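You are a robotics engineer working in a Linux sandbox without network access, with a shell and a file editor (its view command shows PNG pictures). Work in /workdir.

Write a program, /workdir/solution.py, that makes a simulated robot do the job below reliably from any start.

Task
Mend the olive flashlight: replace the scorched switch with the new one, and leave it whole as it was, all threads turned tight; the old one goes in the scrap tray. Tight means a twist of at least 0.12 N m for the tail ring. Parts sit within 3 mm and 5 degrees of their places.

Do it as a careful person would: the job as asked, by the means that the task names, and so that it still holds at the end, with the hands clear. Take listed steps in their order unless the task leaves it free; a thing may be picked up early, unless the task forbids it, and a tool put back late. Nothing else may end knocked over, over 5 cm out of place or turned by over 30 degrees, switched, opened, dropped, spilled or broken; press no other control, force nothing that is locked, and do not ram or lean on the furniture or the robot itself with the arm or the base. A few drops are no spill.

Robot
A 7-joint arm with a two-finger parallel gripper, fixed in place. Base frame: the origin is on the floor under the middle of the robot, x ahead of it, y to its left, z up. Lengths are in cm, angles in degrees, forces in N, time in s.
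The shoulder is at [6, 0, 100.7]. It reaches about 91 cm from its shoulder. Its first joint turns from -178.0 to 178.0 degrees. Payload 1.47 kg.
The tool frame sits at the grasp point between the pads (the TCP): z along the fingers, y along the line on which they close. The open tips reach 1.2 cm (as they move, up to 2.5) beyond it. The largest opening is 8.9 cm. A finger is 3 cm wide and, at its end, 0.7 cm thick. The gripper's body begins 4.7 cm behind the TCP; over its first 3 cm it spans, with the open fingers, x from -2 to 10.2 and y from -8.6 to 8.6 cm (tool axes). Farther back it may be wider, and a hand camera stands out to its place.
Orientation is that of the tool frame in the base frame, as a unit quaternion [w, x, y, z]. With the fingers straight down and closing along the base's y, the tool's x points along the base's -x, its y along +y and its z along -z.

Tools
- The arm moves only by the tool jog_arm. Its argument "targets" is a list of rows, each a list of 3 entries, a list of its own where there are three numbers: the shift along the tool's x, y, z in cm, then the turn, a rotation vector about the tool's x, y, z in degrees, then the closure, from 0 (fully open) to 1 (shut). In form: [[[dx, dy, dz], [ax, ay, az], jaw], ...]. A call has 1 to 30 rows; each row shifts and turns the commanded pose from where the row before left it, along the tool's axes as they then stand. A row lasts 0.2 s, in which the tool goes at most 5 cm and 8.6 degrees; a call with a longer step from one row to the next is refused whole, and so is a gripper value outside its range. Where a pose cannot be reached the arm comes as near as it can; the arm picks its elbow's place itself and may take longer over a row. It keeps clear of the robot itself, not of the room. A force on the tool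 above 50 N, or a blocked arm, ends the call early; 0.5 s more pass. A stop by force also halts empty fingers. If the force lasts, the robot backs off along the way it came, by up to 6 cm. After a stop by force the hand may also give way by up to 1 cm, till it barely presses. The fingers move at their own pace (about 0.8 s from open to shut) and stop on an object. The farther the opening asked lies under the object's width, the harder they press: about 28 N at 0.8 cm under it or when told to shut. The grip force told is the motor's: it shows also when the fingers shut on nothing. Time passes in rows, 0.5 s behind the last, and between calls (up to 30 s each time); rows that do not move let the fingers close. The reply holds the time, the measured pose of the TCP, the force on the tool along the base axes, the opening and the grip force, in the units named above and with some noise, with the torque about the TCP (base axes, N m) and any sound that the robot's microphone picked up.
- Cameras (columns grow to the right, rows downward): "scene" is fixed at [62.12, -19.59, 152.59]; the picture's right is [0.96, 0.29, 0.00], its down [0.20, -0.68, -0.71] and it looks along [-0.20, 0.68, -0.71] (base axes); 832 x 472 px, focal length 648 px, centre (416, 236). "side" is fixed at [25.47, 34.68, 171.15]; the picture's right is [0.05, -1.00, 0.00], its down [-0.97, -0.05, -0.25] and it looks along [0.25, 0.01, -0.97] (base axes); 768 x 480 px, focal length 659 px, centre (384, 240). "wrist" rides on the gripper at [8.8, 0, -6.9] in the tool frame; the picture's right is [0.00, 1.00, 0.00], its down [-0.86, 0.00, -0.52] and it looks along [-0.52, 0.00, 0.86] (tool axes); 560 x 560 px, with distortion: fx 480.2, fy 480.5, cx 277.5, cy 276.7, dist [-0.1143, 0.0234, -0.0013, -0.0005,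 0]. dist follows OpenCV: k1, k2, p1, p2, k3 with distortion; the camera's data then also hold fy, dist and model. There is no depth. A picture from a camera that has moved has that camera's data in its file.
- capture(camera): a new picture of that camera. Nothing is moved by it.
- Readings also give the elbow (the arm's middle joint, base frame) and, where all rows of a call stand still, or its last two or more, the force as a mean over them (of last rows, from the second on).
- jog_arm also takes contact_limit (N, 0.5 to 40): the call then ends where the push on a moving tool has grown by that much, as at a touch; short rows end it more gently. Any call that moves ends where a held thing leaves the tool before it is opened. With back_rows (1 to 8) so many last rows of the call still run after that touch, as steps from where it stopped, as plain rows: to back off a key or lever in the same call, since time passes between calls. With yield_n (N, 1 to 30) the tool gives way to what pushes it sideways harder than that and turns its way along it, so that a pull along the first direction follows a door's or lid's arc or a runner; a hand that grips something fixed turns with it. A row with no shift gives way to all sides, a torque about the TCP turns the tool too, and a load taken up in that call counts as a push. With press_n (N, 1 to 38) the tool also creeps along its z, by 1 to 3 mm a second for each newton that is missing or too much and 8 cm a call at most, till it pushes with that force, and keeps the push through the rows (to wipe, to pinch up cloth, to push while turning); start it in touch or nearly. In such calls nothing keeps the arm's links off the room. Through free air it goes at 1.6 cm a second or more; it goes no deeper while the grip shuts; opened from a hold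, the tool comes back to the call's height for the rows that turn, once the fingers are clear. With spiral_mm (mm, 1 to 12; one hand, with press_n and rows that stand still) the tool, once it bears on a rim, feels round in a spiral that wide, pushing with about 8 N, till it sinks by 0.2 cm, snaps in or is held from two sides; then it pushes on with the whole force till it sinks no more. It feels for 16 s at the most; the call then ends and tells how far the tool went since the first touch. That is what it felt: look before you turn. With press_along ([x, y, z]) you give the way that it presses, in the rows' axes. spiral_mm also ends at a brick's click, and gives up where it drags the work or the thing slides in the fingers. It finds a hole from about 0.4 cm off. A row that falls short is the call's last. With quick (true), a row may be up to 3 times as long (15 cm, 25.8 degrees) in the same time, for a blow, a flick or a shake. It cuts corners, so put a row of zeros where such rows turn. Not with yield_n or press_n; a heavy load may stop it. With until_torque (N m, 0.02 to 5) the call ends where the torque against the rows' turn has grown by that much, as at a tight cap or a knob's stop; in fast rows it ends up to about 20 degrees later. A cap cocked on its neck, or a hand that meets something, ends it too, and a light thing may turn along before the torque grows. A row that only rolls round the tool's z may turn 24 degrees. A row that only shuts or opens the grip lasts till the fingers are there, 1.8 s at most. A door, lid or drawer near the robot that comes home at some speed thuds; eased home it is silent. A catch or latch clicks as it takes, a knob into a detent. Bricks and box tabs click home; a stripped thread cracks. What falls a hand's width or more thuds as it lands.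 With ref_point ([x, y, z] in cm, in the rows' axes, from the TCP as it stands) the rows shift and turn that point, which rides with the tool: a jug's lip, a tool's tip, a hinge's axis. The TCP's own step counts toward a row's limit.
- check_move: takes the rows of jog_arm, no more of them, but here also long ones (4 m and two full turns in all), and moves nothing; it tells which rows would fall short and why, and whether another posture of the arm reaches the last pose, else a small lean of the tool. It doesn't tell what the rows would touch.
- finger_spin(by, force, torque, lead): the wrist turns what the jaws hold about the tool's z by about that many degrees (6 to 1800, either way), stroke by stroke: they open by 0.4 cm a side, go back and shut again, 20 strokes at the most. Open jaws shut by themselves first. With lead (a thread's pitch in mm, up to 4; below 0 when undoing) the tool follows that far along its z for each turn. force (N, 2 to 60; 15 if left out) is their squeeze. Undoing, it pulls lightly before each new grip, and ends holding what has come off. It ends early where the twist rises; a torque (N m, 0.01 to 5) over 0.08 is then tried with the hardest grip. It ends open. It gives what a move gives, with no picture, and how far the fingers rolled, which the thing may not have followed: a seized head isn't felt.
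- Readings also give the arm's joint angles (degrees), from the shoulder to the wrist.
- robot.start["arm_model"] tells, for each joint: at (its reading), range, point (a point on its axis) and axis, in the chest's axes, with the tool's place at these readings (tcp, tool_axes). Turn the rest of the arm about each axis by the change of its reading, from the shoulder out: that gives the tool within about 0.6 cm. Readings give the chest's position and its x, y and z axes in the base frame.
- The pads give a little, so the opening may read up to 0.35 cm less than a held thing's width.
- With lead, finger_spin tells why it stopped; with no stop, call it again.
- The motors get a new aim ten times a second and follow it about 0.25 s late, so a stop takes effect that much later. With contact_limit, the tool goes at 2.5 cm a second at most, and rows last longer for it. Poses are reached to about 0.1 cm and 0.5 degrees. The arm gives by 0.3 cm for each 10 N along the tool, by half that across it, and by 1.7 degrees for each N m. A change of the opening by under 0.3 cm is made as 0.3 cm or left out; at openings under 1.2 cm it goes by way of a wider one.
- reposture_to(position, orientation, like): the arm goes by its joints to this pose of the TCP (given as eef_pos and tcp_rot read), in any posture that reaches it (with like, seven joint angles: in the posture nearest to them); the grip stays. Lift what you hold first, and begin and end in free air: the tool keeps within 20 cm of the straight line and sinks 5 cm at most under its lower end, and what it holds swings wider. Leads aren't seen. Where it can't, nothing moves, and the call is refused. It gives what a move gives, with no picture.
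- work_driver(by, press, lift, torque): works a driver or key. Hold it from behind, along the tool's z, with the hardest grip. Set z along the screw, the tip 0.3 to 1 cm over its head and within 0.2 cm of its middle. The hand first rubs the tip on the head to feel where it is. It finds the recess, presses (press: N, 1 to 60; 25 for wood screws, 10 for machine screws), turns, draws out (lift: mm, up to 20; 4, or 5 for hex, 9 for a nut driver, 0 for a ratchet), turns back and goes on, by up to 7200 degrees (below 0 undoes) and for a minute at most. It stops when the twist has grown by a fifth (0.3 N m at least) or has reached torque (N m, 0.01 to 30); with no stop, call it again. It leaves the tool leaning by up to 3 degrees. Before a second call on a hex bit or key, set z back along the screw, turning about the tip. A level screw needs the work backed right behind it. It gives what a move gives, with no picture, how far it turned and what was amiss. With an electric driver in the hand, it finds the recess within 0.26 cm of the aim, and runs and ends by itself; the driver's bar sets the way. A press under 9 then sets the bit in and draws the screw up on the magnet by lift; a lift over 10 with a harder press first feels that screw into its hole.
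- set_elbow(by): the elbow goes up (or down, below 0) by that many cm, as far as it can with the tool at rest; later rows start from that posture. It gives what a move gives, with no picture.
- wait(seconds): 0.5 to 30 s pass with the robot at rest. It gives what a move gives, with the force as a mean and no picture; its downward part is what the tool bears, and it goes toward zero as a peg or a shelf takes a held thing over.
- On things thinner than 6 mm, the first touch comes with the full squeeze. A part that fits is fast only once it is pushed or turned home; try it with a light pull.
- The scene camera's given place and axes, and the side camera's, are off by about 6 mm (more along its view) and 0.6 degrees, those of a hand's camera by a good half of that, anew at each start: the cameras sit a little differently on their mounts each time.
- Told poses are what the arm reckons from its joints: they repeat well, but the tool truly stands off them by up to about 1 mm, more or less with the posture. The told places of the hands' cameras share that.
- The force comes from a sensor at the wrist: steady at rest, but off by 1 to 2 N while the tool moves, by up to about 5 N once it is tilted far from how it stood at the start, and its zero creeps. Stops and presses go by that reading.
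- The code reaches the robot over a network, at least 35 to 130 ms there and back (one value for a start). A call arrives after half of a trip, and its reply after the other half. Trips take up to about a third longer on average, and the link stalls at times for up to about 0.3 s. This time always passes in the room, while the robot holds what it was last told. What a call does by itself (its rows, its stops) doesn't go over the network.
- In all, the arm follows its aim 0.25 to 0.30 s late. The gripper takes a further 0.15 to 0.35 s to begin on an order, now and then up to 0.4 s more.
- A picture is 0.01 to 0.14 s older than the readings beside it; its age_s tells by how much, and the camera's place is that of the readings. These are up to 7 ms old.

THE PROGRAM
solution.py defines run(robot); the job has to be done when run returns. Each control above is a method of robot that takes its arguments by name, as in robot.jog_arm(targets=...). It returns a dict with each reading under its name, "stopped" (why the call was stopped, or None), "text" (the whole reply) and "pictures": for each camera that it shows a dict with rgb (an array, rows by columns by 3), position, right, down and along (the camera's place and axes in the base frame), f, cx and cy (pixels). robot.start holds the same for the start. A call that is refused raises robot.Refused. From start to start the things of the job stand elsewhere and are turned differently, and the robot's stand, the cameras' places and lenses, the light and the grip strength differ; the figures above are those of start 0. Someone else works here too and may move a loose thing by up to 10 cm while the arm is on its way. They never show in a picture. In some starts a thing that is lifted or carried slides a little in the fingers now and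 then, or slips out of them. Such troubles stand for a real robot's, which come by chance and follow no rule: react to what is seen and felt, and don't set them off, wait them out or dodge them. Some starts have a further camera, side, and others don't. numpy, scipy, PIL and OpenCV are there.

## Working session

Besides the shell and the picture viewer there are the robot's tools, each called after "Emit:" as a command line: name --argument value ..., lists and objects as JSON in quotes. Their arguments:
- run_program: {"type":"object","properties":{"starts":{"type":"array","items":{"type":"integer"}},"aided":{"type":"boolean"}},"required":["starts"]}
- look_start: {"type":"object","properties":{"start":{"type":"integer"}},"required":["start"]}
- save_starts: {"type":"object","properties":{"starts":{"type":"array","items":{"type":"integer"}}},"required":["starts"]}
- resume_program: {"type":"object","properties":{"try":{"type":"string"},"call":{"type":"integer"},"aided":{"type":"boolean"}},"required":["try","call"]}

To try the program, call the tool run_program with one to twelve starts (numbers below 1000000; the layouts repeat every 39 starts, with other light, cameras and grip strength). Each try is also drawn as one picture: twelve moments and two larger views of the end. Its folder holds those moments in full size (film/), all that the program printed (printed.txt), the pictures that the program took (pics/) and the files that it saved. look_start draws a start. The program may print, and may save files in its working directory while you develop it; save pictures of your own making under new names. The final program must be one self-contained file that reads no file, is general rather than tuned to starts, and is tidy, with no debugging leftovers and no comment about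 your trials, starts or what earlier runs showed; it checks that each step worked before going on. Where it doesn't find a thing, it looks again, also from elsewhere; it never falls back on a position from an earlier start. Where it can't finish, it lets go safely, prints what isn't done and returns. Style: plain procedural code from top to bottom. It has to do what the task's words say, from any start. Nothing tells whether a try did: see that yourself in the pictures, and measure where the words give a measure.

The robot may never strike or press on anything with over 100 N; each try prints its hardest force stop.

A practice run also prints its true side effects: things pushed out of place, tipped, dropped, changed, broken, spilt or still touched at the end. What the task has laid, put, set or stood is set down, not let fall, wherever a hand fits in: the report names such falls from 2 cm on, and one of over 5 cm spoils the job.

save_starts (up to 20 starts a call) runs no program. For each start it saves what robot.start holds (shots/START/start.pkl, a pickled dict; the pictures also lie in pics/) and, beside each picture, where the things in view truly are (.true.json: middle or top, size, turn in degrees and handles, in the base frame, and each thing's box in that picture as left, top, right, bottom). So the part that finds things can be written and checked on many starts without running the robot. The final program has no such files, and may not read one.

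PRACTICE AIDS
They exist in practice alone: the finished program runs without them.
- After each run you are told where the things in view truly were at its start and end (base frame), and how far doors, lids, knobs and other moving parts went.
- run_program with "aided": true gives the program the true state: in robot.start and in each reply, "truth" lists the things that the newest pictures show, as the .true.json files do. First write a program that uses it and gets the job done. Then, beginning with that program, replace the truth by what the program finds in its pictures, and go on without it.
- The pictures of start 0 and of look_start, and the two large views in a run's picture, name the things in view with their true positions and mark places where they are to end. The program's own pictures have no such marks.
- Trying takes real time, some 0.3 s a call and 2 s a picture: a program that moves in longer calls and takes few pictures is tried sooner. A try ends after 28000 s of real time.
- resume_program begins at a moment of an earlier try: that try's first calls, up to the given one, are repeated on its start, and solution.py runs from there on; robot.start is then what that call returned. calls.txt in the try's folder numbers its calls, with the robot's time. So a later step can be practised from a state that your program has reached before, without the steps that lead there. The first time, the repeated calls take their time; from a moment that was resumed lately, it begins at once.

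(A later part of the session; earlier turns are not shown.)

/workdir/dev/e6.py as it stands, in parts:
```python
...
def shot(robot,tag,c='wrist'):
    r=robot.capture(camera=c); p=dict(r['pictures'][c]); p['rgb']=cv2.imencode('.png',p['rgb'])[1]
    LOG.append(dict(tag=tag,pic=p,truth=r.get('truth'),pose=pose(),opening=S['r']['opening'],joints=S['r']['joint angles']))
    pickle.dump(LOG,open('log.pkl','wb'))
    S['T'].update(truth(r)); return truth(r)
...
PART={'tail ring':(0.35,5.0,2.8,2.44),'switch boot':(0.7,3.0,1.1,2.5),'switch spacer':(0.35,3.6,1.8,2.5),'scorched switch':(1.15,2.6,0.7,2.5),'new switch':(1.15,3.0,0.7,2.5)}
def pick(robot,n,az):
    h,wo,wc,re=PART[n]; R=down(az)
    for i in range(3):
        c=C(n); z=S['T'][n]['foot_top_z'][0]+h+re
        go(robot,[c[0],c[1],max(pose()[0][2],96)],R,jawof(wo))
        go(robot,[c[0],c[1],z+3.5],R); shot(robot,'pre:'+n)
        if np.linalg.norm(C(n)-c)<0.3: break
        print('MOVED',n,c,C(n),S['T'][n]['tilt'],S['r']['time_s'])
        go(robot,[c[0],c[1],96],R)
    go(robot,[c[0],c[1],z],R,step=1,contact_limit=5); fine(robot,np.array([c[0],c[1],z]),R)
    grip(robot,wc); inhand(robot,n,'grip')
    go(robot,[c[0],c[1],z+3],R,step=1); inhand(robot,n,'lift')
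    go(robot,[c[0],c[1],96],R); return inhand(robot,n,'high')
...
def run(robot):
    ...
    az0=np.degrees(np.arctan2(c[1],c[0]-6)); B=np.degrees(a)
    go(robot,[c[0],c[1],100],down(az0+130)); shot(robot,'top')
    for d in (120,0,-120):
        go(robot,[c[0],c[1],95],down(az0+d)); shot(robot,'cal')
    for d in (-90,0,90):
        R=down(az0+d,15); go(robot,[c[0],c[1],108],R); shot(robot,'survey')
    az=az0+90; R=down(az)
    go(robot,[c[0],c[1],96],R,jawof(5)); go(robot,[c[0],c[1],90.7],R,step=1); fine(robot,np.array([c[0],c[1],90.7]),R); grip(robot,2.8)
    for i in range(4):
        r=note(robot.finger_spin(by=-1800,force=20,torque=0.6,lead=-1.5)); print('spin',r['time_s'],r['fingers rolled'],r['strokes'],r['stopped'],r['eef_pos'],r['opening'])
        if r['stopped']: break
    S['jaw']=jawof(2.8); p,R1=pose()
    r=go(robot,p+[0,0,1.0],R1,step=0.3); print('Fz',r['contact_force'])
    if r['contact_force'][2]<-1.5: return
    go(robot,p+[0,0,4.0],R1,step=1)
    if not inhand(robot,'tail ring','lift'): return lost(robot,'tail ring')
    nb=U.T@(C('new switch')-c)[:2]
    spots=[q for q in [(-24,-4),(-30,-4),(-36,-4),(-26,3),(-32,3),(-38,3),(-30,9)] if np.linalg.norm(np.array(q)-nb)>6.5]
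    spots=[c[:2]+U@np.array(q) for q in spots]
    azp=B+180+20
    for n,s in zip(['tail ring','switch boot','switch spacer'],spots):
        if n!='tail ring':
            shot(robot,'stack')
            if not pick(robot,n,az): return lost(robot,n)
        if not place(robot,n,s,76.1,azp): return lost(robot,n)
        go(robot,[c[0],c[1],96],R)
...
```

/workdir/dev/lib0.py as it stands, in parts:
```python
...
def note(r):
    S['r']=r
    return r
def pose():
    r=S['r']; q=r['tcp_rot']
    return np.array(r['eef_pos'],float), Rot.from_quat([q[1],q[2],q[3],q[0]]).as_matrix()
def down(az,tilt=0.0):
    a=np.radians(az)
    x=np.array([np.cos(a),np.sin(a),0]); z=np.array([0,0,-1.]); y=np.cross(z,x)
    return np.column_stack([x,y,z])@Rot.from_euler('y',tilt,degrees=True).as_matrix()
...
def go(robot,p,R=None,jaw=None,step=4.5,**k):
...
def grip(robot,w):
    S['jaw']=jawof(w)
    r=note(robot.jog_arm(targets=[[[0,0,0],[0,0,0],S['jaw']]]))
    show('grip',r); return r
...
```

Emit:
run_program --starts '[0,6,9,10,15,18]' --aided true

```text
start 0: the program ran to its end; ended at 426 s after 228 calls; force stops 0; side effects: none; picture: runs/010_start0/film.png
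truly, at the start (base frame, cm): new switch middle [43.6, 49.1, 77.7], turned -76.0 degrees; switch boot middle [51.3, 38.6, 90.4], turned -45.0 degrees; tail ring middle [51.3, 38.6, 89.1], turned -45.0 degrees; scrap top [62.9, 29.8, 76.5], turned -54.0 degrees; olive flashlight middle [51.3, 38.6, 82.8], turned -45.0 degrees
truly, at the end (base frame, cm): new switch middle [51.2, 38.5, 88.9], turned -107.0 degrees; switch boot middle [51.2, 38.5, 90.4], turned -41.0 degrees; tail ring middle [51.2, 38.6, 89.1], turned 62.0 degrees; scorched switch middle [62.9, 29.7, 77.5], turned -19.0 degrees; scrap top [62.9, 29.8, 76.5], turned -54.0 degrees; olive flashlight middle [51.2, 38.6, 82.8], turned -46.0 degrees; repair board middle [46.1, 49.5, 76.8], turned -57.0 degrees; scrap tray middle [62.9, 29.8, 77.3], turned -54.0 degrees; alcohol bottle cap middle [74.9, 41.7, 89.4], turned -35.0 degrees; alcohol bottle middle [74.9, 41.7, 83.0], turned -35.0 degrees; soldering iron cord middle [59.6, 59.7, 76.7]; lab beaker middle [75.6, 52.4, 80.8], turned -45.0 degrees; solder station heat dial middle [70.0, 61.4, 79.5], turned to -120.0 degrees (shut -120.0, open 120.0); solder station power switch middle [72.9, 59.7, 79.4], turned to -12.0 degrees (shut -12.0, open 12.0); fume fan rotor middle [86.0, 41.3, 86.2], turned to 0.0 degrees (shut 0.0, open 360.0); fume fan middle [86.3, 41.0, 84.5], turned -135.0 degrees
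truly, parts that move: solder station heat dial turns from -120 (shut) to 120 (open) degrees: -120 at the start, -120 to -120 on the way, -120 at the end; solder station power switch turns from -12 (shut) to 12 (open) degrees: -12 at the start, -12 to -12 on the way, -12 at the end; fume fan rotor turns from 0 (shut) to 360 (open) degrees: 0 at the start, 0 to 0 on the way, 0 at the end; fine tweezers arm turns from 0 (shut) to 2 (open) degrees: -0 at the start, -0 to -0 on the way, -0 at the end; top drawer unit drawer slides from 0 (shut) to 455 (open) mm: 0 at the start, 0 to 0 on the way, 0 at the end
0.3 t 230.9
   lift new switch off [-0.03 -0.01  2.6 ] tilt 2 op 1.36 z 83.3 t 233.1
   high new switch off [-0.07  0.    2.52] tilt 2 op 1.36 z 96.02 t 234.6
   over new switch off [ 0.02 -0.    2.52] tilt 2 op 1.36 z 96.02 t 236.0
   low new switch off [-0.01  0.02  2.62] tilt 1 op 1.36 z 94.12 t 236.9
   aim new switch off [-0.02  0.01  2.59] tilt 2 op 1.36 z 92.99 t 239.5
   touch new switch off [0.01 0.08 2.53] tilt 1 op 1.36 z 91.53 t 243.6
  placed new switch [51.3, 38.6, 88.9] 0
   grip switch spacer off [-0.02  0.02  2.27] tilt 0 op 2.32 z 78.97 t 257.0
   lift switch spacer off [-0.05  0.01  2.25] tilt 1 op 2.32 z 81.95 t 258.2
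   high switch spacer off [-0.02  0.03  2.33] tilt 0 op 2.32 z 95.93 t 260.5
   over switch spacer off [-0.06  0.    2.27] tilt 0 op 2.32 z 95.97 t 263.0
   low switch spacer off [-0.05 -0.08  2.33] tilt 0 op 2.32 z 94.03 t 263.9
   aim switch spacer off [-0.04  0.06  2.31] tilt 0 op 2.32 z 93.11 t 267.1
   touch switch spacer off [-0.05 -0.05  2.26] tilt 0 op 2.32 z 91.56 t 271.4
  placed switch spacer [51.3, 38.5, 89.3] 0
   grip switch boot off [ 0.06 -0.05  2.51] tilt 0 op 1.36 z 79.31 t 286.9
   lift switch boot off [0.02 0.05 2.41] tilt 1 op 1.36 z 82.31 t 288.2
   high switch boot off [0.02 0.03 2.33] tilt 1 op 1.36 z 95.93 t 289.7
   over switch boot off [-0.04  0.07  2.45] tilt 0 op 1.36 z 96.15 t 291.9
   low switch boot off [-0.01 -0.    2.56] tilt 1 op 1.36 z 95.36 t 292.8
   aim switch boot off [-0.02  0.04  2.44] tilt 0 op 1.36 z 94.34 t 295.2
   touch switch boot off [0.06 0.07 2.48] tilt 0 op 1.36 z 92.88 t 299.3
  placed switch boot [51.4, 38.6, 90.4] 0
   grip tail ring off [0.03 0.01 1.57] tilt 0 op 3.6 z 78.87 t 312.5
   lift tail ring off [0.02 0.05 1.49] tilt 0 op 3.6 z 81.89 t 314.0
   high tail ring off [-0.05  0.02  1.47] tilt 0 op 3.6 z 95.97 t 315.4
   over tail ring off [-0.    0.05  1.59] tilt 0 op 3.56 z 96.09 t 317.5
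   low tail ring off [-0.02  0.07  1.63] tilt 0 op 3.56 z 93.73 t 318.6
   aim tail ring off [-0.06  0.06  1.68] tilt 0 op 3.56 z 92.68 t 320.4
   touch tail ring off [-0.   -0.01  1.61] tilt 0 op 3.56 z 91.51 t 323.8
spin 389.9 1150.0 7 None [51.23, 38.6, 91.08] 5.32
spin 424.9 190.0 4 the twist at the wrist rose to the torque asked for [51.23, 38.61, 91.02] 5.44
STOP spin 424.9 [51.23, 38.61, 91.02] the twist at the wrist rose to the torque asked for
{'name': 'tail ring', 'centre': [51.2, 38.6, 89.1], 'size': [3.6, 3.6, 2.5], 'yaw': 62.0, 'tilt': 0, 'foot_top_z': [87.9, 90.4]}

start 6: the program ran to its end; ended at 447 s after 235 calls; force stops 0; side effects: none; picture: runs/010_start6/film.png
truly, at the start (base frame, cm): new switch middle [37.3, 57.5, 77.1], turned -99.0 degrees; switch boot middle [54.8, 42.1, 90.4], turned -45.0 degrees; tail ring middle [54.8, 42.1, 89.1], turned -45.0 degrees; scrap top [67.2, 32.0, 76.5], turned -41.0 degrees
truly, at the end (base frame, cm): new switch middle [54.8, 42.1, 88.9], turned -128.0 degrees; switch boot middle [54.8, 42.1, 90.4], turned -39.0 degrees; tail ring middle [54.8, 42.1, 89.1], turned 52.0 degrees; scorched switch middle [67.2, 32.0, 77.5], turned -17.0 degrees; scrap top [67.2, 32.0, 76.5], turned -41.0 degrees; olive flashlight middle [54.8, 42.1, 82.8], turned -45.0 degrees; repair board middle [45.0, 51.7, 76.8], turned -47.0 degrees; scrap tray middle [67.2, 32.0, 77.3], turned -41.0 degrees; alcohol bottle cap middle [78.5, 45.3, 89.4], turned -35.0 degrees; alcohol bottle middle [78.5, 45.3, 83.0], turned -35.0 degrees; soldering iron cord middle [63.1, 63.2, 76.7]; lab beaker middle [79.2, 55.9, 80.8], turned -45.0 degrees; solder station heat dial middle [73.5, 65.0, 79.5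], turned to -120.0 degrees (shut -120.0, open 120.0); solder station power switch middle [76.5, 63.2, 79.4], turned to -12.0 degrees (shut -12.0, open 12.0); fume fan rotor middle [89.5, 44.9, 86.2], turned to 0.0 degrees (shut 0.0, open 360.0); fume fan middle [89.8, 44.6, 84.5], turned -135.0 degrees
truly, parts that move: solder station heat dial turns from -120 (shut) to 120 (open) degrees: -120 at the start, -120 to -120 on the way, -120 at the end; solder station power switch turns from -12 (shut) to 12 (open) degrees: -12 at the start, -12 to -12 on the way, -12 at the end; fume fan rotor turns from 0 (shut) to 360 (open) degrees: 0 at the start, 0 to 0 on the way, 0 at the end; fine tweezers arm turns from 0 (shut) to 2 (open) degrees: -0 at the start, -0 to -0 on the way, -0 at the end; fume fan switch turns from -12 (shut) to 12 (open) degrees: -12 at the start, -12 to -12 on the way, -12 at the end; top drawer unit drawer slides from 0 (shut) to 455 (open) mm: 0 at the start, 0 to 0 on the way, 0 at the end
5 t 249.1
   lift new switch off [-0.01  0.    2.55] tilt 0 op 1.41 z 82.75 t 250.6
   high new switch off [ 0.02 -0.03  2.53] tilt 0 op 1.41 z 96.03 t 252.0
   over new switch off [-0.02 -0.01  2.58] tilt 0 op 1.41 z 95.98 t 254.1
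   low new switch off [0.02 0.02 2.56] tilt 0 op 1.41 z 94.06 t 255.2
   aim new switch off [-0.01  0.02  2.58] tilt 1 op 1.41 z 93.08 t 257.9
   touch new switch off [ 0.01 -0.02  2.5 ] tilt 0 op 1.41 z 91.5 t 262.2
  placed new switch [54.8, 42.1, 88.9] 0
   grip switch spacer off [-0.02  0.01  2.25] tilt 0 op 2.31 z 78.95 t 273.9
   lift switch spacer off [-0.1  -0.03  2.22] tilt 0 op 2.31 z 81.92 t 276.1
   high switch spacer off [-0.08 -0.04  2.24] tilt 0 op 2.31 z 81.94 t 276.9
   over switch spacer off [-0.15 -0.03  2.25] tilt 0 op 2.31 z 96.05 t 279.4
   low switch spacer off [-0.09  0.02  2.25] tilt 0 op 2.31 z 94.05 t 280.4
   aim switch spacer off [-0.06 -0.03  2.3 ] tilt 0 op 2.31 z 93.0 t 283.1
   touch switch spacer off [-0.09 -0.02  2.29] tilt 0 op 2.31 z 92.39 t 285.5
  placed switch spacer [54.8, 42.2, 89.3] 0
   grip switch boot off [ 0.13 -0.03  2.49] tilt 0 op 1.32 z 79.29 t 300.7
   lift switch boot off [ 0.08 -0.05  2.47] tilt 0 op 1.32 z 82.37 t 302.2
   high switch boot off [ 0.15 -0.03  2.46] tilt 0 op 1.32 z 95.96 t 303.9
   over switch boot off [0.1  0.04 2.71] tilt 0 op 1.29 z 96.11 t 306.4
   low switch boot off [0.16 0.01 2.74] tilt 0 op 1.29 z 95.44 t 307.2
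   aim switch boot off [0.18 0.02 2.68] tilt 0 op 1.29 z 94.38 t 309.1
   touch switch boot off [ 0.16 -0.01  2.7 ] tilt 0 op 1.29 z 93.1 t 313.0
  placed switch boot [54.8, 42.1, 90.4] 0
   grip tail ring off [-0.08  0.05  1.61] tilt 0 op 3.63 z 78.91 t 327.8
   lift tail ring off [-0.06  0.02  1.55] tilt 0 op 3.63 z 81.85 t 329.1
   high tail ring off [-0.06 -0.04  1.61] tilt 0 op 3.63 z 96.01 t 330.8
   over tail ring off [-0.04  0.05  1.6 ] tilt 0 op 3.63 z 96.1 t 333.7
   low tail ring off [-0.09 -0.02  1.6 ] tilt 0 op 3.63 z 93.6 t 335.4
   aim tail ring off [-0.07 -0.02  1.61] tilt 0 op 3.63 z 92.61 t 338.0
   touch tail ring off [-0.   -0.02  1.64] tilt 0 op 3.63 z 91.44 t 341.7
spin 409.9 1170.0 7 None [54.74, 42.13, 91.12] 5.4
spin 445.9 179.0 4 the twist at the wrist rose to the torque asked for [54.8, 42.06, 91.04] 5.4
STOP spin 445.9 [54.8, 42.06, 91.04] the twist at the wrist rose to the torque asked for
{'name': 'tail ring', 'centre': [54.8, 42.1, 89.1], 'size': [3.6, 3.6, 2.5], 'yaw': 52.0, 'tilt': 0, 'foot_top_z': [87.9, 90.4]}

start 9: the program ran to its end; ended at 431 s after 230 calls; force stops 0; side effects: none; picture: runs/010_start9/film.png
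truly, at the start (base frame, cm): new switch middle [39.1, 57.1, 77.7], turned 175.0 degrees; switch boot middle [51.2, 45.6, 90.4], turned -45.0 degrees; tail ring middle [51.2, 45.6, 89.1], turned -45.0 degrees; scrap top [59.9, 35.4, 76.5], turned -37.0 degrees
truly, at the end (base frame, cm): new switch middle [51.3, 45.6, 88.9], turned 158.0 degrees; switch boot middle [51.3, 45.6, 90.4], turned -59.0 degrees; tail ring middle [51.2, 45.6, 89.1], turned 111.0 degrees; scorched switch middle [59.9, 35.4, 77.5], turned -27.0 degrees; scrap top [59.9, 35.4, 76.5], turned -37.0 degrees; olive flashlight middle [51.2, 45.6, 82.8], turned -44.0 degrees; repair board middle [41.8, 54.3, 76.8], turned -56.0 degrees; scrap tray middle [59.9, 35.4, 77.3], turned -37.0 degrees; alcohol bottle cap middle [74.9, 48.8, 89.4], turned -35.0 degrees; alcohol bottle middle [74.9, 48.8, 83.0], turned -35.0 degrees; soldering iron cord middle [59.6, 66.8, 76.7]; lab beaker middle [75.6, 59.4, 80.8], turned -45.0 degrees; solder station heat dial middle [70.0, 68.5, 79.5], turned to -120.0 degrees (shut -120.0, open 120.0); solder station power switch middle [72.9, 66.8, 79.4], turned to -12.0 degrees (shut -12.0, open 12.0); fume fan rotor middle [86.0, 48.4, 86.2], turned to 0.0 degrees (shut 0.0, open 360.0); fume fan middle [86.2, 48.1, 84.5], turned -135.0 degrees
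truly, parts that move: solder station heat dial turns from -120 (shut) to 120 (open) degrees: -120 at the start, -120 to -120 on the way, -120 at the end; solder station power switch turns from -12 (shut) to 12 (open) degrees: -12 at the start, -12 to -12 on the way, -12 at the end; fume fan rotor turns from 0 (shut) to 360 (open) degrees: 0 at the start, 0 to 0 on the way, 0 at the end; fine tweezers arm turns from 0 (shut) to 2 (open) degrees: -0 at the start, -0 to -0 on the way, -0 at the end; top drawer unit drawer slides from 0 (shut) to 455 (open) mm: 0 at the start, 0 to 0 on the way, 0 at the end
4 z 80.36 t 240.4
   lift new switch off [-0.07 -0.03  2.65] tilt 1 op 1.4 z 83.35 t 241.7
   high new switch off [0.01 0.03 2.65] tilt 1 op 1.4 z 95.95 t 243.8
   over new switch off [-0.06  0.02  2.66] tilt 1 op 1.4 z 96.06 t 246.1
   low new switch off [-0.06  0.02  2.68] tilt 1 op 1.4 z 94.08 t 248.1
   aim new switch off [0.   0.03 2.64] tilt 0 op 1.4 z 93.04 t 250.8
   touch new switch off [-0.07 -0.05  2.6 ] tilt 1 op 1.4 z 91.6 t 255.0
  placed new switch [51.2, 45.6, 88.9] 0
   grip switch spacer off [ 0.   -0.03  2.28] tilt 0 op 2.3 z 78.98 t 269.9
   lift switch spacer off [-0.03 -0.01  2.39] tilt 1 op 2.3 z 81.89 t 271.3
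   high switch spacer off [-0.04  0.01  2.29] tilt 1 op 2.3 z 93.69 t 272.8
   over switch spacer off [0.02 0.   2.22] tilt 0 op 2.26 z 96.02 t 275.6
   low switch spacer off [-0.05  0.01  2.23] tilt 0 op 2.26 z 94.03 t 276.6
   aim switch spacer off [ 0.07 -0.01  2.27] tilt 0 op 2.26 z 93.07 t 279.2
   touch switch spacer off [ 0.   -0.    2.22] tilt 0 op 2.26 z 91.52 t 283.4
  placed switch spacer [51.2, 45.6, 89.3] 0
   grip switch boot off [0.21 0.02 2.85] tilt 1 op 1.33 z 79.65 t 297.5
   lift switch boot off [ 0.25 -0.02  2.79] tilt 1 op 1.33 z 80.59 t 298.6
   high switch boot off [ 0.23 -0.04  2.81] tilt 1 op 1.33 z 83.31 t 299.9
   over switch boot off [0.07 0.03 2.8 ] tilt 1 op 1.33 z 96.0 t 302.1
   low switch boot off [0.23 0.06 2.85] tilt 1 op 1.33 z 95.35 t 303.8
   aim switch boot off [ 0.13 -0.01  2.76] tilt 0 op 1.33 z 94.36 t 307.2
   touch switch boot off [ 0.22 -0.03  2.83] tilt 0 op 1.36 z 93.23 t 310.9
  placed switch boot [51.1, 45.6, 90.4] 0
   grip tail ring off [-0.02 -0.07  1.57] tilt 0 op 3.63 z 78.87 t 323.8
   lift tail ring off [-0.03 -0.09  1.53] tilt 1 op 3.63 z 81.93 t 325.4
   high tail ring off [ 0.02 -0.01  1.51] tilt 0 op 3.63 z 96.01 t 327.0
   over tail ring off [-0.01  0.03  1.56] tilt 0 op 3.63 z 96.06 t 329.1
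   low tail ring off [-0.06  0.02  1.5 ] tilt 1 op 3.63 z 93.6 t 330.2
   aim tail ring off [-0.01 -0.    1.61] tilt 0 op 3.63 z 92.71 t 331.9
   touch tail ring off [ 0.   -0.02  1.52] tilt 0 op 3.63 z 91.32 t 335.7
spin 404.0 1170.0 7 None [51.22, 45.65, 90.72] 5.42
spin 429.9 109.0 3 the twist at the wrist rose to the torque asked for [51.23, 45.64, 90.72] 5.42
STOP spin 429.9 [51.23, 45.64, 90.72] the twist at the wrist rose to the torque asked for
{'name': 'tail ring', 'centre': [51.2, 45.6, 89.1], 'size': [3.6, 3.6, 2.5], 'yaw': 111.0, 'tilt': 0, 'foot_top_z': [87.9, 90.4]}

start 10: the program ran to its end; ended at 439 s after 233 calls; force stops 0; side effects: none; picture: runs/010_start10/film.png
truly, at the start (base frame, cm): new switch middle [56.7, 42.8, 77.7], turned 103.0 degrees; switch boot middle [65.4, 31.5, 90.4], turned -45.0 degrees; tail ring middle [65.4, 31.5, 89.1], turned -45.0 degrees; scrap top [76.2, 24.6, 76.5], turned -51.0 degrees
truly, at the end (base frame, cm): new switch middle [65.4, 31.5, 88.9], turned 62.0 degrees; switch boot middle [65.4, 31.5, 90.4], turned -77.0 degrees; tail ring middle [65.4, 31.5, 89.1], turned 42.0 degrees; scorched switch middle [73.9, 25.0, 77.5], turned -13.0 degrees; scrap top [76.2, 24.6, 76.5], turned -51.0 degrees; olive flashlight middle [65.4, 31.5, 82.8], turned -46.0 degrees; scrap tray middle [76.2, 24.6, 77.3], turned -51.0 degrees; alcohol bottle cap middle [89.1, 34.7, 89.4], turned -35.0 degrees; repair board middle [51.6, 43.0, 76.8], turned -53.0 degrees; alcohol bottle middle [89.1, 34.7, 83.0], turned -35.0 degrees; soldering iron cord middle [73.7, 52.6, 76.7]; lab beaker middle [89.8, 45.3, 80.8], turned -45.0 degrees; solder station heat dial middle [84.1, 54.4, 79.5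], turned to -120.0 degrees (shut -120.0, open 120.0); solder station power switch middle [87.1, 52.6, 79.4], turned to -12.0 degrees (shut -12.0, open 12.0); fume fan rotor middle [100.1, 34.3, 86.2], turned to 0.0 degrees (shut 0.0, open 360.0); fume fan middle [100.4, 34.0, 84.5], turned -135.0 degrees
truly, parts that move: solder station heat dial turns from -120 (shut) to 120 (open) degrees: -120 at the start, -120 to -120 on the way, -120 at the end; solder station power switch turns from -12 (shut) to 12 (open) degrees: -12 at the start, -12 to -12 on the way, -12 at the end; fume fan rotor turns from 0 (shut) to 360 (open) degrees: 0 at the start, 0 to 0 on the way, 0 at the end
  lift new switch off [-0.05  0.09  2.64] tilt 0 op 1.39 z 83.44 t 243.1
   high new switch off [-0.02  0.02  2.64] tilt 1 op 1.39 z 95.84 t 245.2
   over new switch off [-0.1   0.    2.67] tilt 1 op 1.39 z 96.17 t 247.7
   low new switch off [-0.09 -0.04  2.64] tilt 1 op 1.39 z 94.04 t 248.8
   aim new switch off [-0.09 -0.02  2.65] tilt 1 op 1.39 z 93.05 t 250.5
   touch new switch off [-0.1  -0.05  2.6 ] tilt 0 op 1.39 z 91.6 t 254.3
  placed new switch [65.4, 31.4, 88.9] 0
   grip switch spacer off [-0.   -0.02  2.24] tilt 0 op 2.24 z 78.94 t 267.6
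   lift switch spacer off [-0.05 -0.05  2.28] tilt 0 op 2.24 z 81.98 t 269.1
   high switch spacer off [-0.05 -0.05  2.25] tilt 1 op 2.24 z 95.95 t 270.6
   over switch spacer off [-0.04 -0.06  2.27] tilt 0 op 2.24 z 95.97 t 274.0
   low switch spacer off [-0.01 -0.08  2.37] tilt 0 op 2.24 z 94.07 t 275.0
   aim switch spacer off [-0.08 -0.02  2.26] tilt 0 op 2.24 z 93.06 t 278.7
   touch switch spacer off [-0.08 -0.04  2.22] tilt 0 op 2.24 z 91.52 t 283.1
  placed switch spacer [65.4, 31.4, 89.3] 0
   grip switch boot off [-0.01 -0.04  2.5 ] tilt 0 op 1.35 z 79.3 t 295.2
   lift switch boot off [-0.01 -0.05  2.47] tilt 1 op 1.35 z 82.27 t 296.7
   high switch boot off [0.03 0.03 2.38] tilt 1 op 1.35 z 95.98 t 298.2
   over switch boot off [-0.1  -0.07  2.35] tilt 1 op 1.35 z 95.95 t 300.4
   low switch boot off [ 0.01 -0.    2.41] tilt 1 op 1.35 z 95.51 t 301.4
   aim switch boot off [-0.01 -0.01  2.4 ] tilt 1 op 1.35 z 94.4 t 303.3
   touch switch boot off [0.04 0.02 2.48] tilt 0 op 1.35 z 92.88 t 307.6
  placed switch boot [65.4, 31.5, 90.4] 0
   grip tail ring off [-0.11 -0.06  1.2 ] tilt 10 op 3.6 z 79.2 t 320.9
   lift tail ring off [-0.09 -0.03  1.19] tilt 10 op 3.6 z 80.29 t 322.3
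   high tail ring off [-0.12  0.05  1.19] tilt 10 op 3.6 z 95.99 t 323.8
   over tail ring off [-0.14 -0.03  1.24] tilt 10 op 3.6 z 95.94 t 325.7
   low tail ring off [-0.09 -0.04  1.21] tilt 10 op 3.6 z 93.71 t 326.8
   aim tail ring off [-0.08  0.06  1.25] tilt 10 op 3.6 z 92.65 t 329.5
   touch tail ring off [-0.09 -0.02  1.23] tilt 10 op 3.6 z 91.53 t 332.9
spin 401.8 1170.0 7 None [65.45, 31.51, 91.32] 5.41
spin 437.4 189.0 4 the twist at the wrist rose to the torque asked for [65.49, 31.48, 91.26] 5.41
STOP spin 437.4 [65.49, 31.48, 91.26] the twist at the wrist rose to the torque asked for
{'name': 'tail ring', 'centre': [65.4, 31.5, 89.1], 'size': [3.6, 3.6, 2.5], 'yaw': 42.0, 'tilt': 0, 'foot_top_z': [87.9, 90.4]}

start 15: the program ran to its end; ended at 425 s after 230 calls; force stops 0; side effects: none; picture: runs/010_start15/film.png
truly, at the start (base frame, cm): new switch middle [27.4, 47.7, 77.7], turned 44.0 degrees; switch boot middle [40.7, 35.0, 90.4], turned -45.0 degrees; tail ring middle [40.7, 35.0, 89.1], turned -45.0 degrees; scrap top [51.9, 28.5, 76.5], turned -36.0 degrees; olive flashlight middle [40.7, 35.0, 82.8], turned -45.0 degrees; alcohol bottle cap middle [64.3, 38.2, 89.4], turned -35.0 degrees; repair board middle [29.9, 47.0, 76.8], turned -27.0 degrees; scrap tray middle [51.9, 28.5, 77.3], turned -36.0 degrees; alcohol bottle middle [64.3, 38.2, 83.0], turned -35.0 degrees; soldering iron cord middle [49.0, 56.1, 76.7]; lab beaker middle [65.1, 48.8, 80.8], turned -45.0 degrees; solder station heat dial middle [59.4, 57.9, 79.5], turned to -120.0 degrees (shut -120.0, open 120.0); solder station power switch middle [62.3, 56.1, 79.4], turned to -12.0 degrees (shut -12.0, open 12.0); soldering iron middle [47.7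, 71.7, 80.7], turned 45.0 degrees; solder spool middle [34.4, 70.3, 78.2], turned -15.0 degrees; fume fan rotor middle [75.4, 37.8, 86.2], turned to 0.0 degrees (shut 0.0, open 360.0)
truly, at the end (base frame, cm): new switch middle [40.6, 35.0, 88.9], turned 25.0 degrees; switch boot middle [40.6, 35.0, 90.4], turned -45.0 degrees; tail ring middle [40.7, 35.0, 89.1], turned 74.0 degrees; scorched switch middle [51.9, 28.5, 77.5], turned -23.0 degrees; scrap top [51.9, 28.5, 76.5], turned -36.0 degrees; olive flashlight middle [40.7, 35.0, 82.8], turned -44.0 degrees; scrap tray middle [51.9, 28.5, 77.3], turned -36.0 degrees; alcohol bottle cap middle [64.3, 38.2, 89.4], turned -35.0 degrees; repair board middle [29.9, 47.0, 76.8], turned -27.0 degrees; alcohol bottle middle [64.3, 38.2, 83.0], turned -35.0 degrees; soldering iron cord middle [49.0, 56.1, 76.7]; lab beaker middle [65.1, 48.8, 80.8], turned -45.0 degrees; solder station heat dial middle [59.4, 57.9, 79.5], turned to -120.0 degrees (shut -120.0, open 120.0); fume fan switch middle [69.5, 37.3, 77.8], turned to -12.0 degrees (shut -12.0, open 12.0); solder station power switch middle [62.3, 56.1, 79.4], turned to -12.0 degrees (shut -12.0, open 12.0); fume fan rotor middle [75.4, 37.8, 86.2], turned to 0.0 degrees (shut 0.0, open 360.0)
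truly, parts that move: solder station heat dial turns from -120 (shut) to 120 (open) degrees: -120 at the start, -120 to -120 on the way, -120 at the end; solder station power switch turns from -12 (shut) to 12 (open) degrees: -12 at the start, -12 to -12 on the way, -12 at the end; fume fan rotor turns from 0 (shut) to 360 (open) degrees: 0 at the start, 0 to 0 on the way, 0 at the end; fume fan switch turns from -12 (shut) to 12 (open) degrees: -12 at the start, -12 to -12 on the way, -12 at the end; fine tweezers arm turns from 0 (shut) to 2 (open) degrees: -0 at the start, -0 to -0 on the way, -0 at the end
.4 z 80.32 t 227.4
   lift new switch off [-0.01 -0.01  2.65] tilt 0 op 1.4 z 83.35 t 228.9
   high new switch off [0.05 0.06 2.58] tilt 0 op 1.4 z 96.08 t 230.3
   over new switch off [0.01 0.05 2.66] tilt 0 op 1.4 z 95.96 t 232.8
   low new switch off [-0.01  0.03  2.6 ] tilt 0 op 1.4 z 94.1 t 233.7
   aim new switch off [0.06 0.   2.64] tilt 0 op 1.4 z 93.04 t 237.1
   touch new switch off [ 0.01 -0.04  2.56] tilt 0 op 1.4 z 91.66 t 241.1
  placed new switch [40.7, 35.0, 88.9] 0
   grip switch spacer off [-0.03  0.03  2.39] tilt 0 op 2.32 z 79.09 t 256.2
   lift switch spacer off [-0.02  0.04  2.38] tilt 0 op 2.32 z 81.88 t 257.5
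   high switch spacer off [0.01 0.02 2.38] tilt 0 op 2.32 z 95.98 t 259.0
   over switch spacer off [-0.01  0.03  2.36] tilt 0 op 2.32 z 95.96 t 261.4
   low switch spacer off [ 0.02 -0.01  2.43] tilt 0 op 2.32 z 94.13 t 262.3
   aim switch spacer off [ 0.05 -0.01  2.44] tilt 1 op 2.32 z 93.04 t 265.1
   touch switch spacer off [-0.01  0.06  2.39] tilt 0 op 2.32 z 91.69 t 269.0
  placed switch spacer [40.7, 35.0, 89.3] 0
   grip switch boot off [-0.07  0.    2.44] tilt 0 op 1.36 z 79.24 t 283.4
   lift switch boot off [-0.05 -0.01  2.43] tilt 0 op 1.36 z 82.33 t 284.8
   high switch boot off [-0.03 -0.01  2.38] tilt 0 op 1.36 z 95.98 t 286.3
   over switch boot off [-0.08 -0.05  2.41] tilt 0 op 1.36 z 95.91 t 288.5
   low switch boot off [-0.02  0.01  2.43] tilt 0 op 1.36 z 95.43 t 289.5
   aim switch boot off [-0.05 -0.05  2.44] tilt 0 op 1.36 z 94.44 t 292.2
   touch switch boot off [-0.03  0.01  2.43] tilt 0 op 1.36 z 92.83 t 296.5
  placed switch boot [40.7, 35.0, 90.4] 0
   grip tail ring off [-0.03 -0.03  1.61] tilt 0 op 3.64 z 78.91 t 307.9
   lift tail ring off [0.02 0.   1.62] tilt 0 op 3.64 z 81.92 t 309.2
   high tail ring off [-0.  -0.   1.6] tilt 1 op 3.64 z 96.0 t 310.8
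   over tail ring off [-0.   -0.04  1.56] tilt 1 op 3.64 z 96.06 t 313.6
   low tail ring off [-0.01 -0.04  1.65] tilt 1 op 3.64 z 93.65 t 315.2
   aim tail ring off [0.01 0.06 1.63] tilt 1 op 3.64 z 92.63 t 317.8
   touch tail ring off [-0.02 -0.01  1.55] tilt 1 op 3.64 z 91.45 t 321.3
spin 387.6 1140.0 7 None [40.69, 35.05, 91.03] 5.44
spin 423.5 189.0 4 the twist at the wrist rose to the torque asked for [40.66, 34.95, 90.98] 5.4
STOP spin 423.5 [40.66, 34.95, 90.98] the twist at the wrist rose to the torque asked for
{'name': 'tail ring', 'centre': [40.7, 35.0, 89.1], 'size': [3.6, 3.6, 2.5], 'yaw': 74.0, 'tilt': 0, 'foot_top_z': [87.9, 90.4]}

start 18: the program ran to its end; ended at 408 s after 227 calls; force stops 0; side effects: none; picture: runs/010_start18/film.png
truly, at the start (base frame, cm): new switch middle [45.2, 37.3, 77.7], turned 144.0 degrees; switch boot middle [58.3, 31.5, 90.4], turned -45.0 degrees; tail ring middle [58.3, 31.5, 89.1], turned -45.0 degrees; scrap top [68.1, 18.3, 76.5], turned -9.0 degrees
truly, at the end (base frame, cm): new switch middle [58.4, 31.6, 88.9], turned 108.0 degrees; switch boot middle [58.3, 31.6, 90.4], turned -44.0 degrees; tail ring middle [58.3, 31.5, 89.1], turned -49.0 degrees; scorched switch middle [68.2, 18.3, 77.5], turned -11.0 degrees; scrap top [68.1, 18.3, 76.5], turned -9.0 degrees; olive flashlight middle [58.3, 31.5, 82.8], turned -45.0 degrees; alcohol bottle cap middle [82.0, 34.7, 89.4], turned -35.0 degrees; scrap tray middle [68.1, 18.3, 77.3], turned -9.0 degrees; repair board middle [46.2, 43.7, 76.8], turned -41.0 degrees; alcohol bottle middle [82.0, 34.7, 83.0], turned -35.0 degrees; soldering iron cord middle [66.7, 52.6, 76.7]; lab beaker middle [82.7, 45.3, 80.8],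 turned -45.0 degrees; solder station heat dial middle [77.1, 54.4, 79.5], turned to -120.0 degrees (shut -120.0, open 120.0); solder station power switch middle [80.0, 52.6, 79.4], turned to -12.0 degrees (shut -12.0, open 12.0); fume fan rotor middle [93.0, 34.3, 86.2], turned to 0.0 degrees (shut 0.0, open 360.0); fume fan middle [93.3, 34.0, 84.5], turned -135.0 degrees
truly, parts that move: fume fan rotor turns from 0 (shut) to 360 (open) degrees: 0 at the start, 0 to 0 on the way, 0 at the end; solder station heat dial turns from -120 (shut) to 120 (open) degrees: -120 at the start, -120 to -120 on the way, -120 at the end; solder station power switch turns from -12 (shut) to 12 (open) degrees: -12 at the start, -12 to -12 on the way, -12 at the end; fine tweezers arm turns from 0 (shut) to 2 (open) degrees: -0 at the start, -0 to -0 on the way, -0 at the end; top drawer unit drawer slides from 0 (shut) to 455 (open) mm: 0 at the start, 0 to 0 on the way, 0 at the end
w switch off [-0.01  0.    2.68] tilt 3 op 1.4 z 80.38 t 232.3
   lift new switch off [-0.   -0.02  2.62] tilt 3 op 1.4 z 83.32 t 233.6
   high new switch off [-0.07 -0.01  2.65] tilt 3 op 1.4 z 95.95 t 235.7
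   over new switch off [-0.06 -0.01  2.58] tilt 3 op 1.4 z 96.08 t 238.3
   low new switch off [-0.   -0.03  2.6 ] tilt 3 op 1.4 z 94.1 t 239.3
   aim new switch off [0.01 0.01 2.65] tilt 3 op 1.4 z 93.05 t 240.4
   touch new switch off [-0.01  0.    2.65] tilt 3 op 1.4 z 91.65 t 244.5
  placed new switch [58.3, 31.5, 88.9] 0
   grip switch spacer off [-0.02  0.06  2.36] tilt 0 op 2.24 z 79.06 t 259.8
   lift switch spacer off [ 0.04 -0.01  2.4 ] tilt 0 op 2.24 z 81.9 t 261.1
   high switch spacer off [-0.04  0.04  2.39] tilt 1 op 2.24 z 95.89 t 263.4
   over switch spacer off [-0.03  0.02  2.4 ] tilt 1 op 2.24 z 96.1 t 266.8
   low switch spacer off [0.04 0.06 2.38] tilt 0 op 2.24 z 94.08 t 267.7
   aim switch spacer off [-0.01  0.02  2.31] tilt 0 op 2.24 z 93.01 t 271.2
   touch switch spacer off [-0.03 -0.04  2.34] tilt 0 op 2.24 z 91.64 t 275.2
  placed switch spacer [58.3, 31.5, 89.3] 0
   grip switch boot off [-0.    0.    2.49] tilt 0 op 1.36 z 79.29 t 288.6
   lift switch boot off [-0.02  0.04  2.45] tilt 0 op 1.36 z 82.15 t 290.2
   high switch boot off [0.02 0.06 2.4 ] tilt 0 op 1.36 z 96.0 t 291.7
   over switch boot off [ 0.09 -0.03  2.5 ] tilt 0 op 1.36 z 95.9 t 294.0
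   low switch boot off [-0.    0.07  2.44] tilt 0 op 1.36 z 95.44 t 294.9
   aim switch boot off [-0.03  0.01  2.43] tilt 0 op 1.36 z 94.43 t 298.5
   touch switch boot off [-0.03  0.03  2.46] tilt 0 op 1.36 z 92.86 t 302.6
  placed switch boot [58.3, 31.5, 90.4] 0
   grip tail ring off [-0.01  0.01  1.83] tilt 0 op 3.56 z 79.13 t 316.2
   lift tail ring off [-0.02  0.03  1.79] tilt 0 op 3.56 z 81.49 t 317.5
   high tail ring off [-0.05  0.04  1.73] tilt 0 op 3.56 z 96.03 t 319.0
   over tail ring off [-0.06  0.07  1.74] tilt 0 op 3.56 z 95.94 t 321.8
   low tail ring off [-0.05 -0.04  1.76] tilt 0 op 3.56 z 93.66 t 322.7
   aim tail ring off [-0.05  0.01  1.79] tilt 0 op 3.56 z 92.59 t 326.1
   touch tail ring off [-0.08 -0.02  1.79] tilt 0 op 3.56 z 91.39 t 329.7
spin 406.4 1082.0 8 the twist at the wrist rose to the torque asked for [58.33, 31.5, 91.0] 5.32
STOP spin 406.4 [58.33, 31.5, 91.0] the twist at the wrist rose to the torque asked for
{'name': 'tail ring', 'centre': [58.3, 31.5, 89.1], 'size': [3.6, 3.6, 2.5], 'yaw': -49.0, 'tilt': 0, 'foot_top_z': [87.9, 90.4]}
```

```bash
cd /workdir; ls runs
```

```text
003_start0
004_start0
005_start0
006_start0
007_start0
008_start0
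009_start0
010_start0
010_start10
010_start15
010_start18
010_start6
010_start9
```

```bash
cd /workdir; for d in runs/010_*; do echo == $d; grep -E 'MOVED|SND|LOST|STOP|^spin' $d/printed.txt | cut -c1-150; python3 - $d <<'E'
import sys,re,numpy as np
prev=None
for l in open(sys.argv[1]+'/printed.txt'):
    m=re.match(r'\s+(\w+) (.*) off \[(.*)\] tilt (\d+) op ([\d.]+) z ([\d.]+)',l)
    if m:
        o=np.array(list(map(float,m[3].split()))); t=int(m[4])
        if prev and prev[0]==m[2] and m[1]!='grip' and (np.abs(o-prev[1]).max()>0.19 or abs(t-prev[2])>3): print('SLIDE',prev,l.strip())
        if m[1]=='high' and float(m[6])<95.5: print('SHORT',l.strip())
        prev=(m[2],o,t)
E
done; python3 - <<'E'
import pickle
for s in (6,9,10):
    L=pickle.load(open(f'/workdir/runs/010_start{s}/log.pkl','rb'))
    for e in L:
        if (s==6 and 'spacer' in e['tag'] or s==9 and 'boot' in e['tag'] or s==10 and 'ring' in e['tag']) and e['pose'][0][2]<85: print(s,e['tag'],e['pose'][0],e['joints'])
E
```

```text
== runs/010_start0
spin 90.0 -790.0 5 None [51.15, 38.49, 91.14] 5.4
spin 121.9 -380.0 3 it has come off its thread and is still held [51.16, 38.56, 91.95] 3.6
spin 389.9 1150.0 7 None [51.23, 38.6, 91.08] 5.32
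spin 424.9 190.0 4 the twist at the wrist rose to the torque asked for [51.23, 38.61, 91.02] 5.44
STOP spin 424.9 [51.23, 38.61, 91.02] the twist at the wrist rose to the torque asked for
== runs/010_start10
spin 86.5 -760.0 5 None [65.39, 31.52, 91.05] 5.41
spin 119.5 -360.0 3 it has come off its thread and is still held [65.5, 31.56, 91.78] 3.6
spin 401.8 1170.0 7 None [65.45, 31.51, 91.32] 5.41
spin 437.4 189.0 4 the twist at the wrist rose to the torque asked for [65.49, 31.48, 91.26] 5.41
STOP spin 437.4 [65.49, 31.48, 91.26] the twist at the wrist rose to the torque asked for
== runs/010_start15
spin 88.6 -780.0 5 None [40.7, 34.99, 91.03] 5.44
spin 121.1 -370.0 3 it has come off its thread and is still held [40.64, 35.0, 91.74] 3.64
spin 387.6 1140.0 7 None [40.69, 35.05, 91.03] 5.44
spin 423.5 189.0 4 the twist at the wrist rose to the torque asked for [40.66, 34.95, 90.98] 5.4
STOP spin 423.5 [40.66, 34.95, 90.98] the twist at the wrist rose to the torque asked for
== runs/010_start18
spin 86.5 -760.0 5 None [58.37, 31.41, 91.02] 5.4
spin 118.9 -360.0 3 it has come off its thread and is still held [58.19, 31.29, 91.74] 3.56
spin 406.4 1082.0 8 the twist at the wrist rose to the torque asked for [58.33, 31.5, 91.0] 5.32
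STOP spin 406.4 [58.33, 31.5, 91.0] the twist at the wrist rose to the torque asked for
== runs/010_start6
spin 94.9 -800.0 5 None [54.81, 42.02, 91.04] 5.43
spin 127.5 -360.0 3 it has come off its thread and is still held [54.86, 41.95, 91.74] 3.63
MOVED new switch [37.3 57.5 77.1] [29.2 53.6 77.1] 0 239.0
spin 409.9 1170.0 7 None [54.74, 42.13, 91.12] 5.4
spin 445.9 179.0 4 the twist at the wrist rose to the torque asked for [54.8, 42.06, 91.04] 5.4
STOP spin 445.9 [54.8, 42.06, 91.04] the twist at the wrist rose to the torque asked for
SHORT high switch spacer off [-0.08 -0.04  2.24] tilt 0 op 2.31 z 81.94 t 276.9
SLIDE ('switch boot', array([ 0.15, -0.03,  2.46]), 0) over switch boot off [0.1  0.04 2.71] tilt 0 op 1.29 z 96.11 t 306.4
== runs/010_start9
spin 90.0 -790.0 5 None [51.29, 45.6, 91.17] 5.42
spin 122.5 -370.0 3 it has come off its thread and is still held [51.35, 45.49, 91.88] 3.63
spin 404.0 1170.0 7 None [51.22, 45.65, 90.72] 5.42
spin 429.9 109.0 3 the twist at the wrist rose to the torque asked for [51.23, 45.64, 90.72] 5.42
STOP spin 429.9 [51.23, 45.64, 90.72] the twist at the wrist rose to the torque asked for
SHORT high switch spacer off [-0.04  0.01  2.29] tilt 1 op 2.3 z 93.69 t 272.8
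SHORT high switch boot off [ 0.23 -0.04  2.81] tilt 1 op 1.33 z 83.31 t 299.9
6 low:switch spacer [34.31 66.67 81.44] [64.5, 73.6, 11.1, 26.1, -11.1, 80.4, -85.4]
6 aim:switch spacer [34.2  66.64 80.64] [64.9, 76.2, 10.8, 22.4, -10.6, 81.6, -85.9]
6 touch:switch spacer [34.28 66.73 78.95] [65.4, 76.2, 7.3, 25.1, -7.2, 78.8, -86.4]
6 post:switch spacer [34.19 66.65 80.09] [65.6, 75.8, 7.1, 23.9, -6.9, 80.4, -86.5]
6 pre:switch spacer [34.2  66.52 82.48] [68.4, 74.9, -7.5, 21.6, 7.4, 83.5, -89.5]
6 grip:switch spacer [34.28 66.69 78.95] [68.4, 76.5, -6.8, 24.4, 6.9, 79.2, -89.5]
6 lift:switch spacer [34.22 66.56 81.92] [68.0, 74.5, -5.3, 23.2, 5.2, 82.2, -89.2]
6 high:switch spacer [34.24 66.56 81.94] [68.0, 74.5, -5.3, 23.1, 5.2, 82.2, -89.2]
9 low:switch boot [27.12 64.   81.72] [55.5, 53.2, 26.8, 67.1, -23.5, 64.6, -72.1]
9 aim:switch boot [27.14 63.94 80.8 ] [55.5, 53.7, 26.6, 67.8, -23.7, 63.4, -71.4]
9 touch:switch boot [27.11 63.98 79.26] [55.6, 55.1, 26.3, 67.9, -24.2, 62.0, -71.8]
9 post:switch boot [27.13 64.01 82.76] [55.9, 53.0, 26.9, 65.5, -23.2, 66.9, -72.5]
9 grip:switch boot [34.58 66.58 79.65] [66.7, 79.2, 0.0, 18.3, 0.1, 82.2, -88.1]
9 lift:switch boot [34.43 66.6  80.59] [66.8, 76.4, 0.0, 21.8, 0.1, 81.5, -88.0]
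9 high:switch boot [34.41 66.43 83.31] [66.9, 72.4, -0.2, 24.9, 0.1, 82.3, -88.0]
10 low:tail ring [45.65 45.59 81.37] [-83.9, -62.3, 110.4, 88.9, 60.3, 72.8, -137.8]
10 aim:tail ring [45.71 45.55 80.38] [-84.4, -63.0, 111.3, 88.8, 60.8, 72.0, -138.6]
10 touch:tail ring [45.73 45.57 79.61] [-84.2, -63.5, 111.8, 89.5, 61.5, 70.7, -138.9]
10 post:tail ring [45.73 45.67 82.41] [-83.9, -61.1, 110.1, 88.8, 59.6, 73.0, -138.3]
10 pre:tail ring [45.51 45.82 82.1 ] [-101.1, -41.9, 141.9, 91.3, 29.7, 57.4, -123.7]
10 grip:tail ring [45.52 46.1  79.2 ] [-101.1, -44.9, 142.7, 92.0, 31.8, 53.8, -124.5]
10 lift:tail ring [45.14 45.46 80.29] [-100.6, -42.8, 141.9, 93.4, 31.5, 55.0, -125.1]
```

```bash
cd /workdir; python3 - <<'E'
s=open('dev/e6.py').read()
s="import builtins\ndef print(*a):\n    builtins.print(*a,file=open('log.txt','a'))\n    if str(a[0]) in ('LOST','MOVED','SND'): builtins.print(*a)\n"+s
s=s.replace("[(-24,-4),(-30,-4),(-36,-4),(-26,3),(-32,3),(-38,3),(-30,9)] if np.linalg.norm(np.array(q)-nb)>6.5]","[(-24,-6),(-30,-6),(-36,-6),(-26,0),(-32,0),(-38,0),(-30,6)] if np.linalg.norm(np.array(q)-nb)>6.5]")
s=s.replace("    h,wo,wc,re=PART[n]; R=down(az)\n","    h,wo,wc,re=PART[n]; R=down(az); note(robot.set_elbow(by=20))\n")
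s=s[:s.index("    for i in range(4):\n        r=note(robot.finger_spin(by=1800")]+"    grip(robot,5); p,R1=pose(); go(robot,p+[0,0,4.0],R1,step=1); T=shot(robot,'end')\n"
open('dev/e7.py','w').write(s)
E
cat dev/lib0.py dev/e7.py > solution.py
```

```text
(no output)
```

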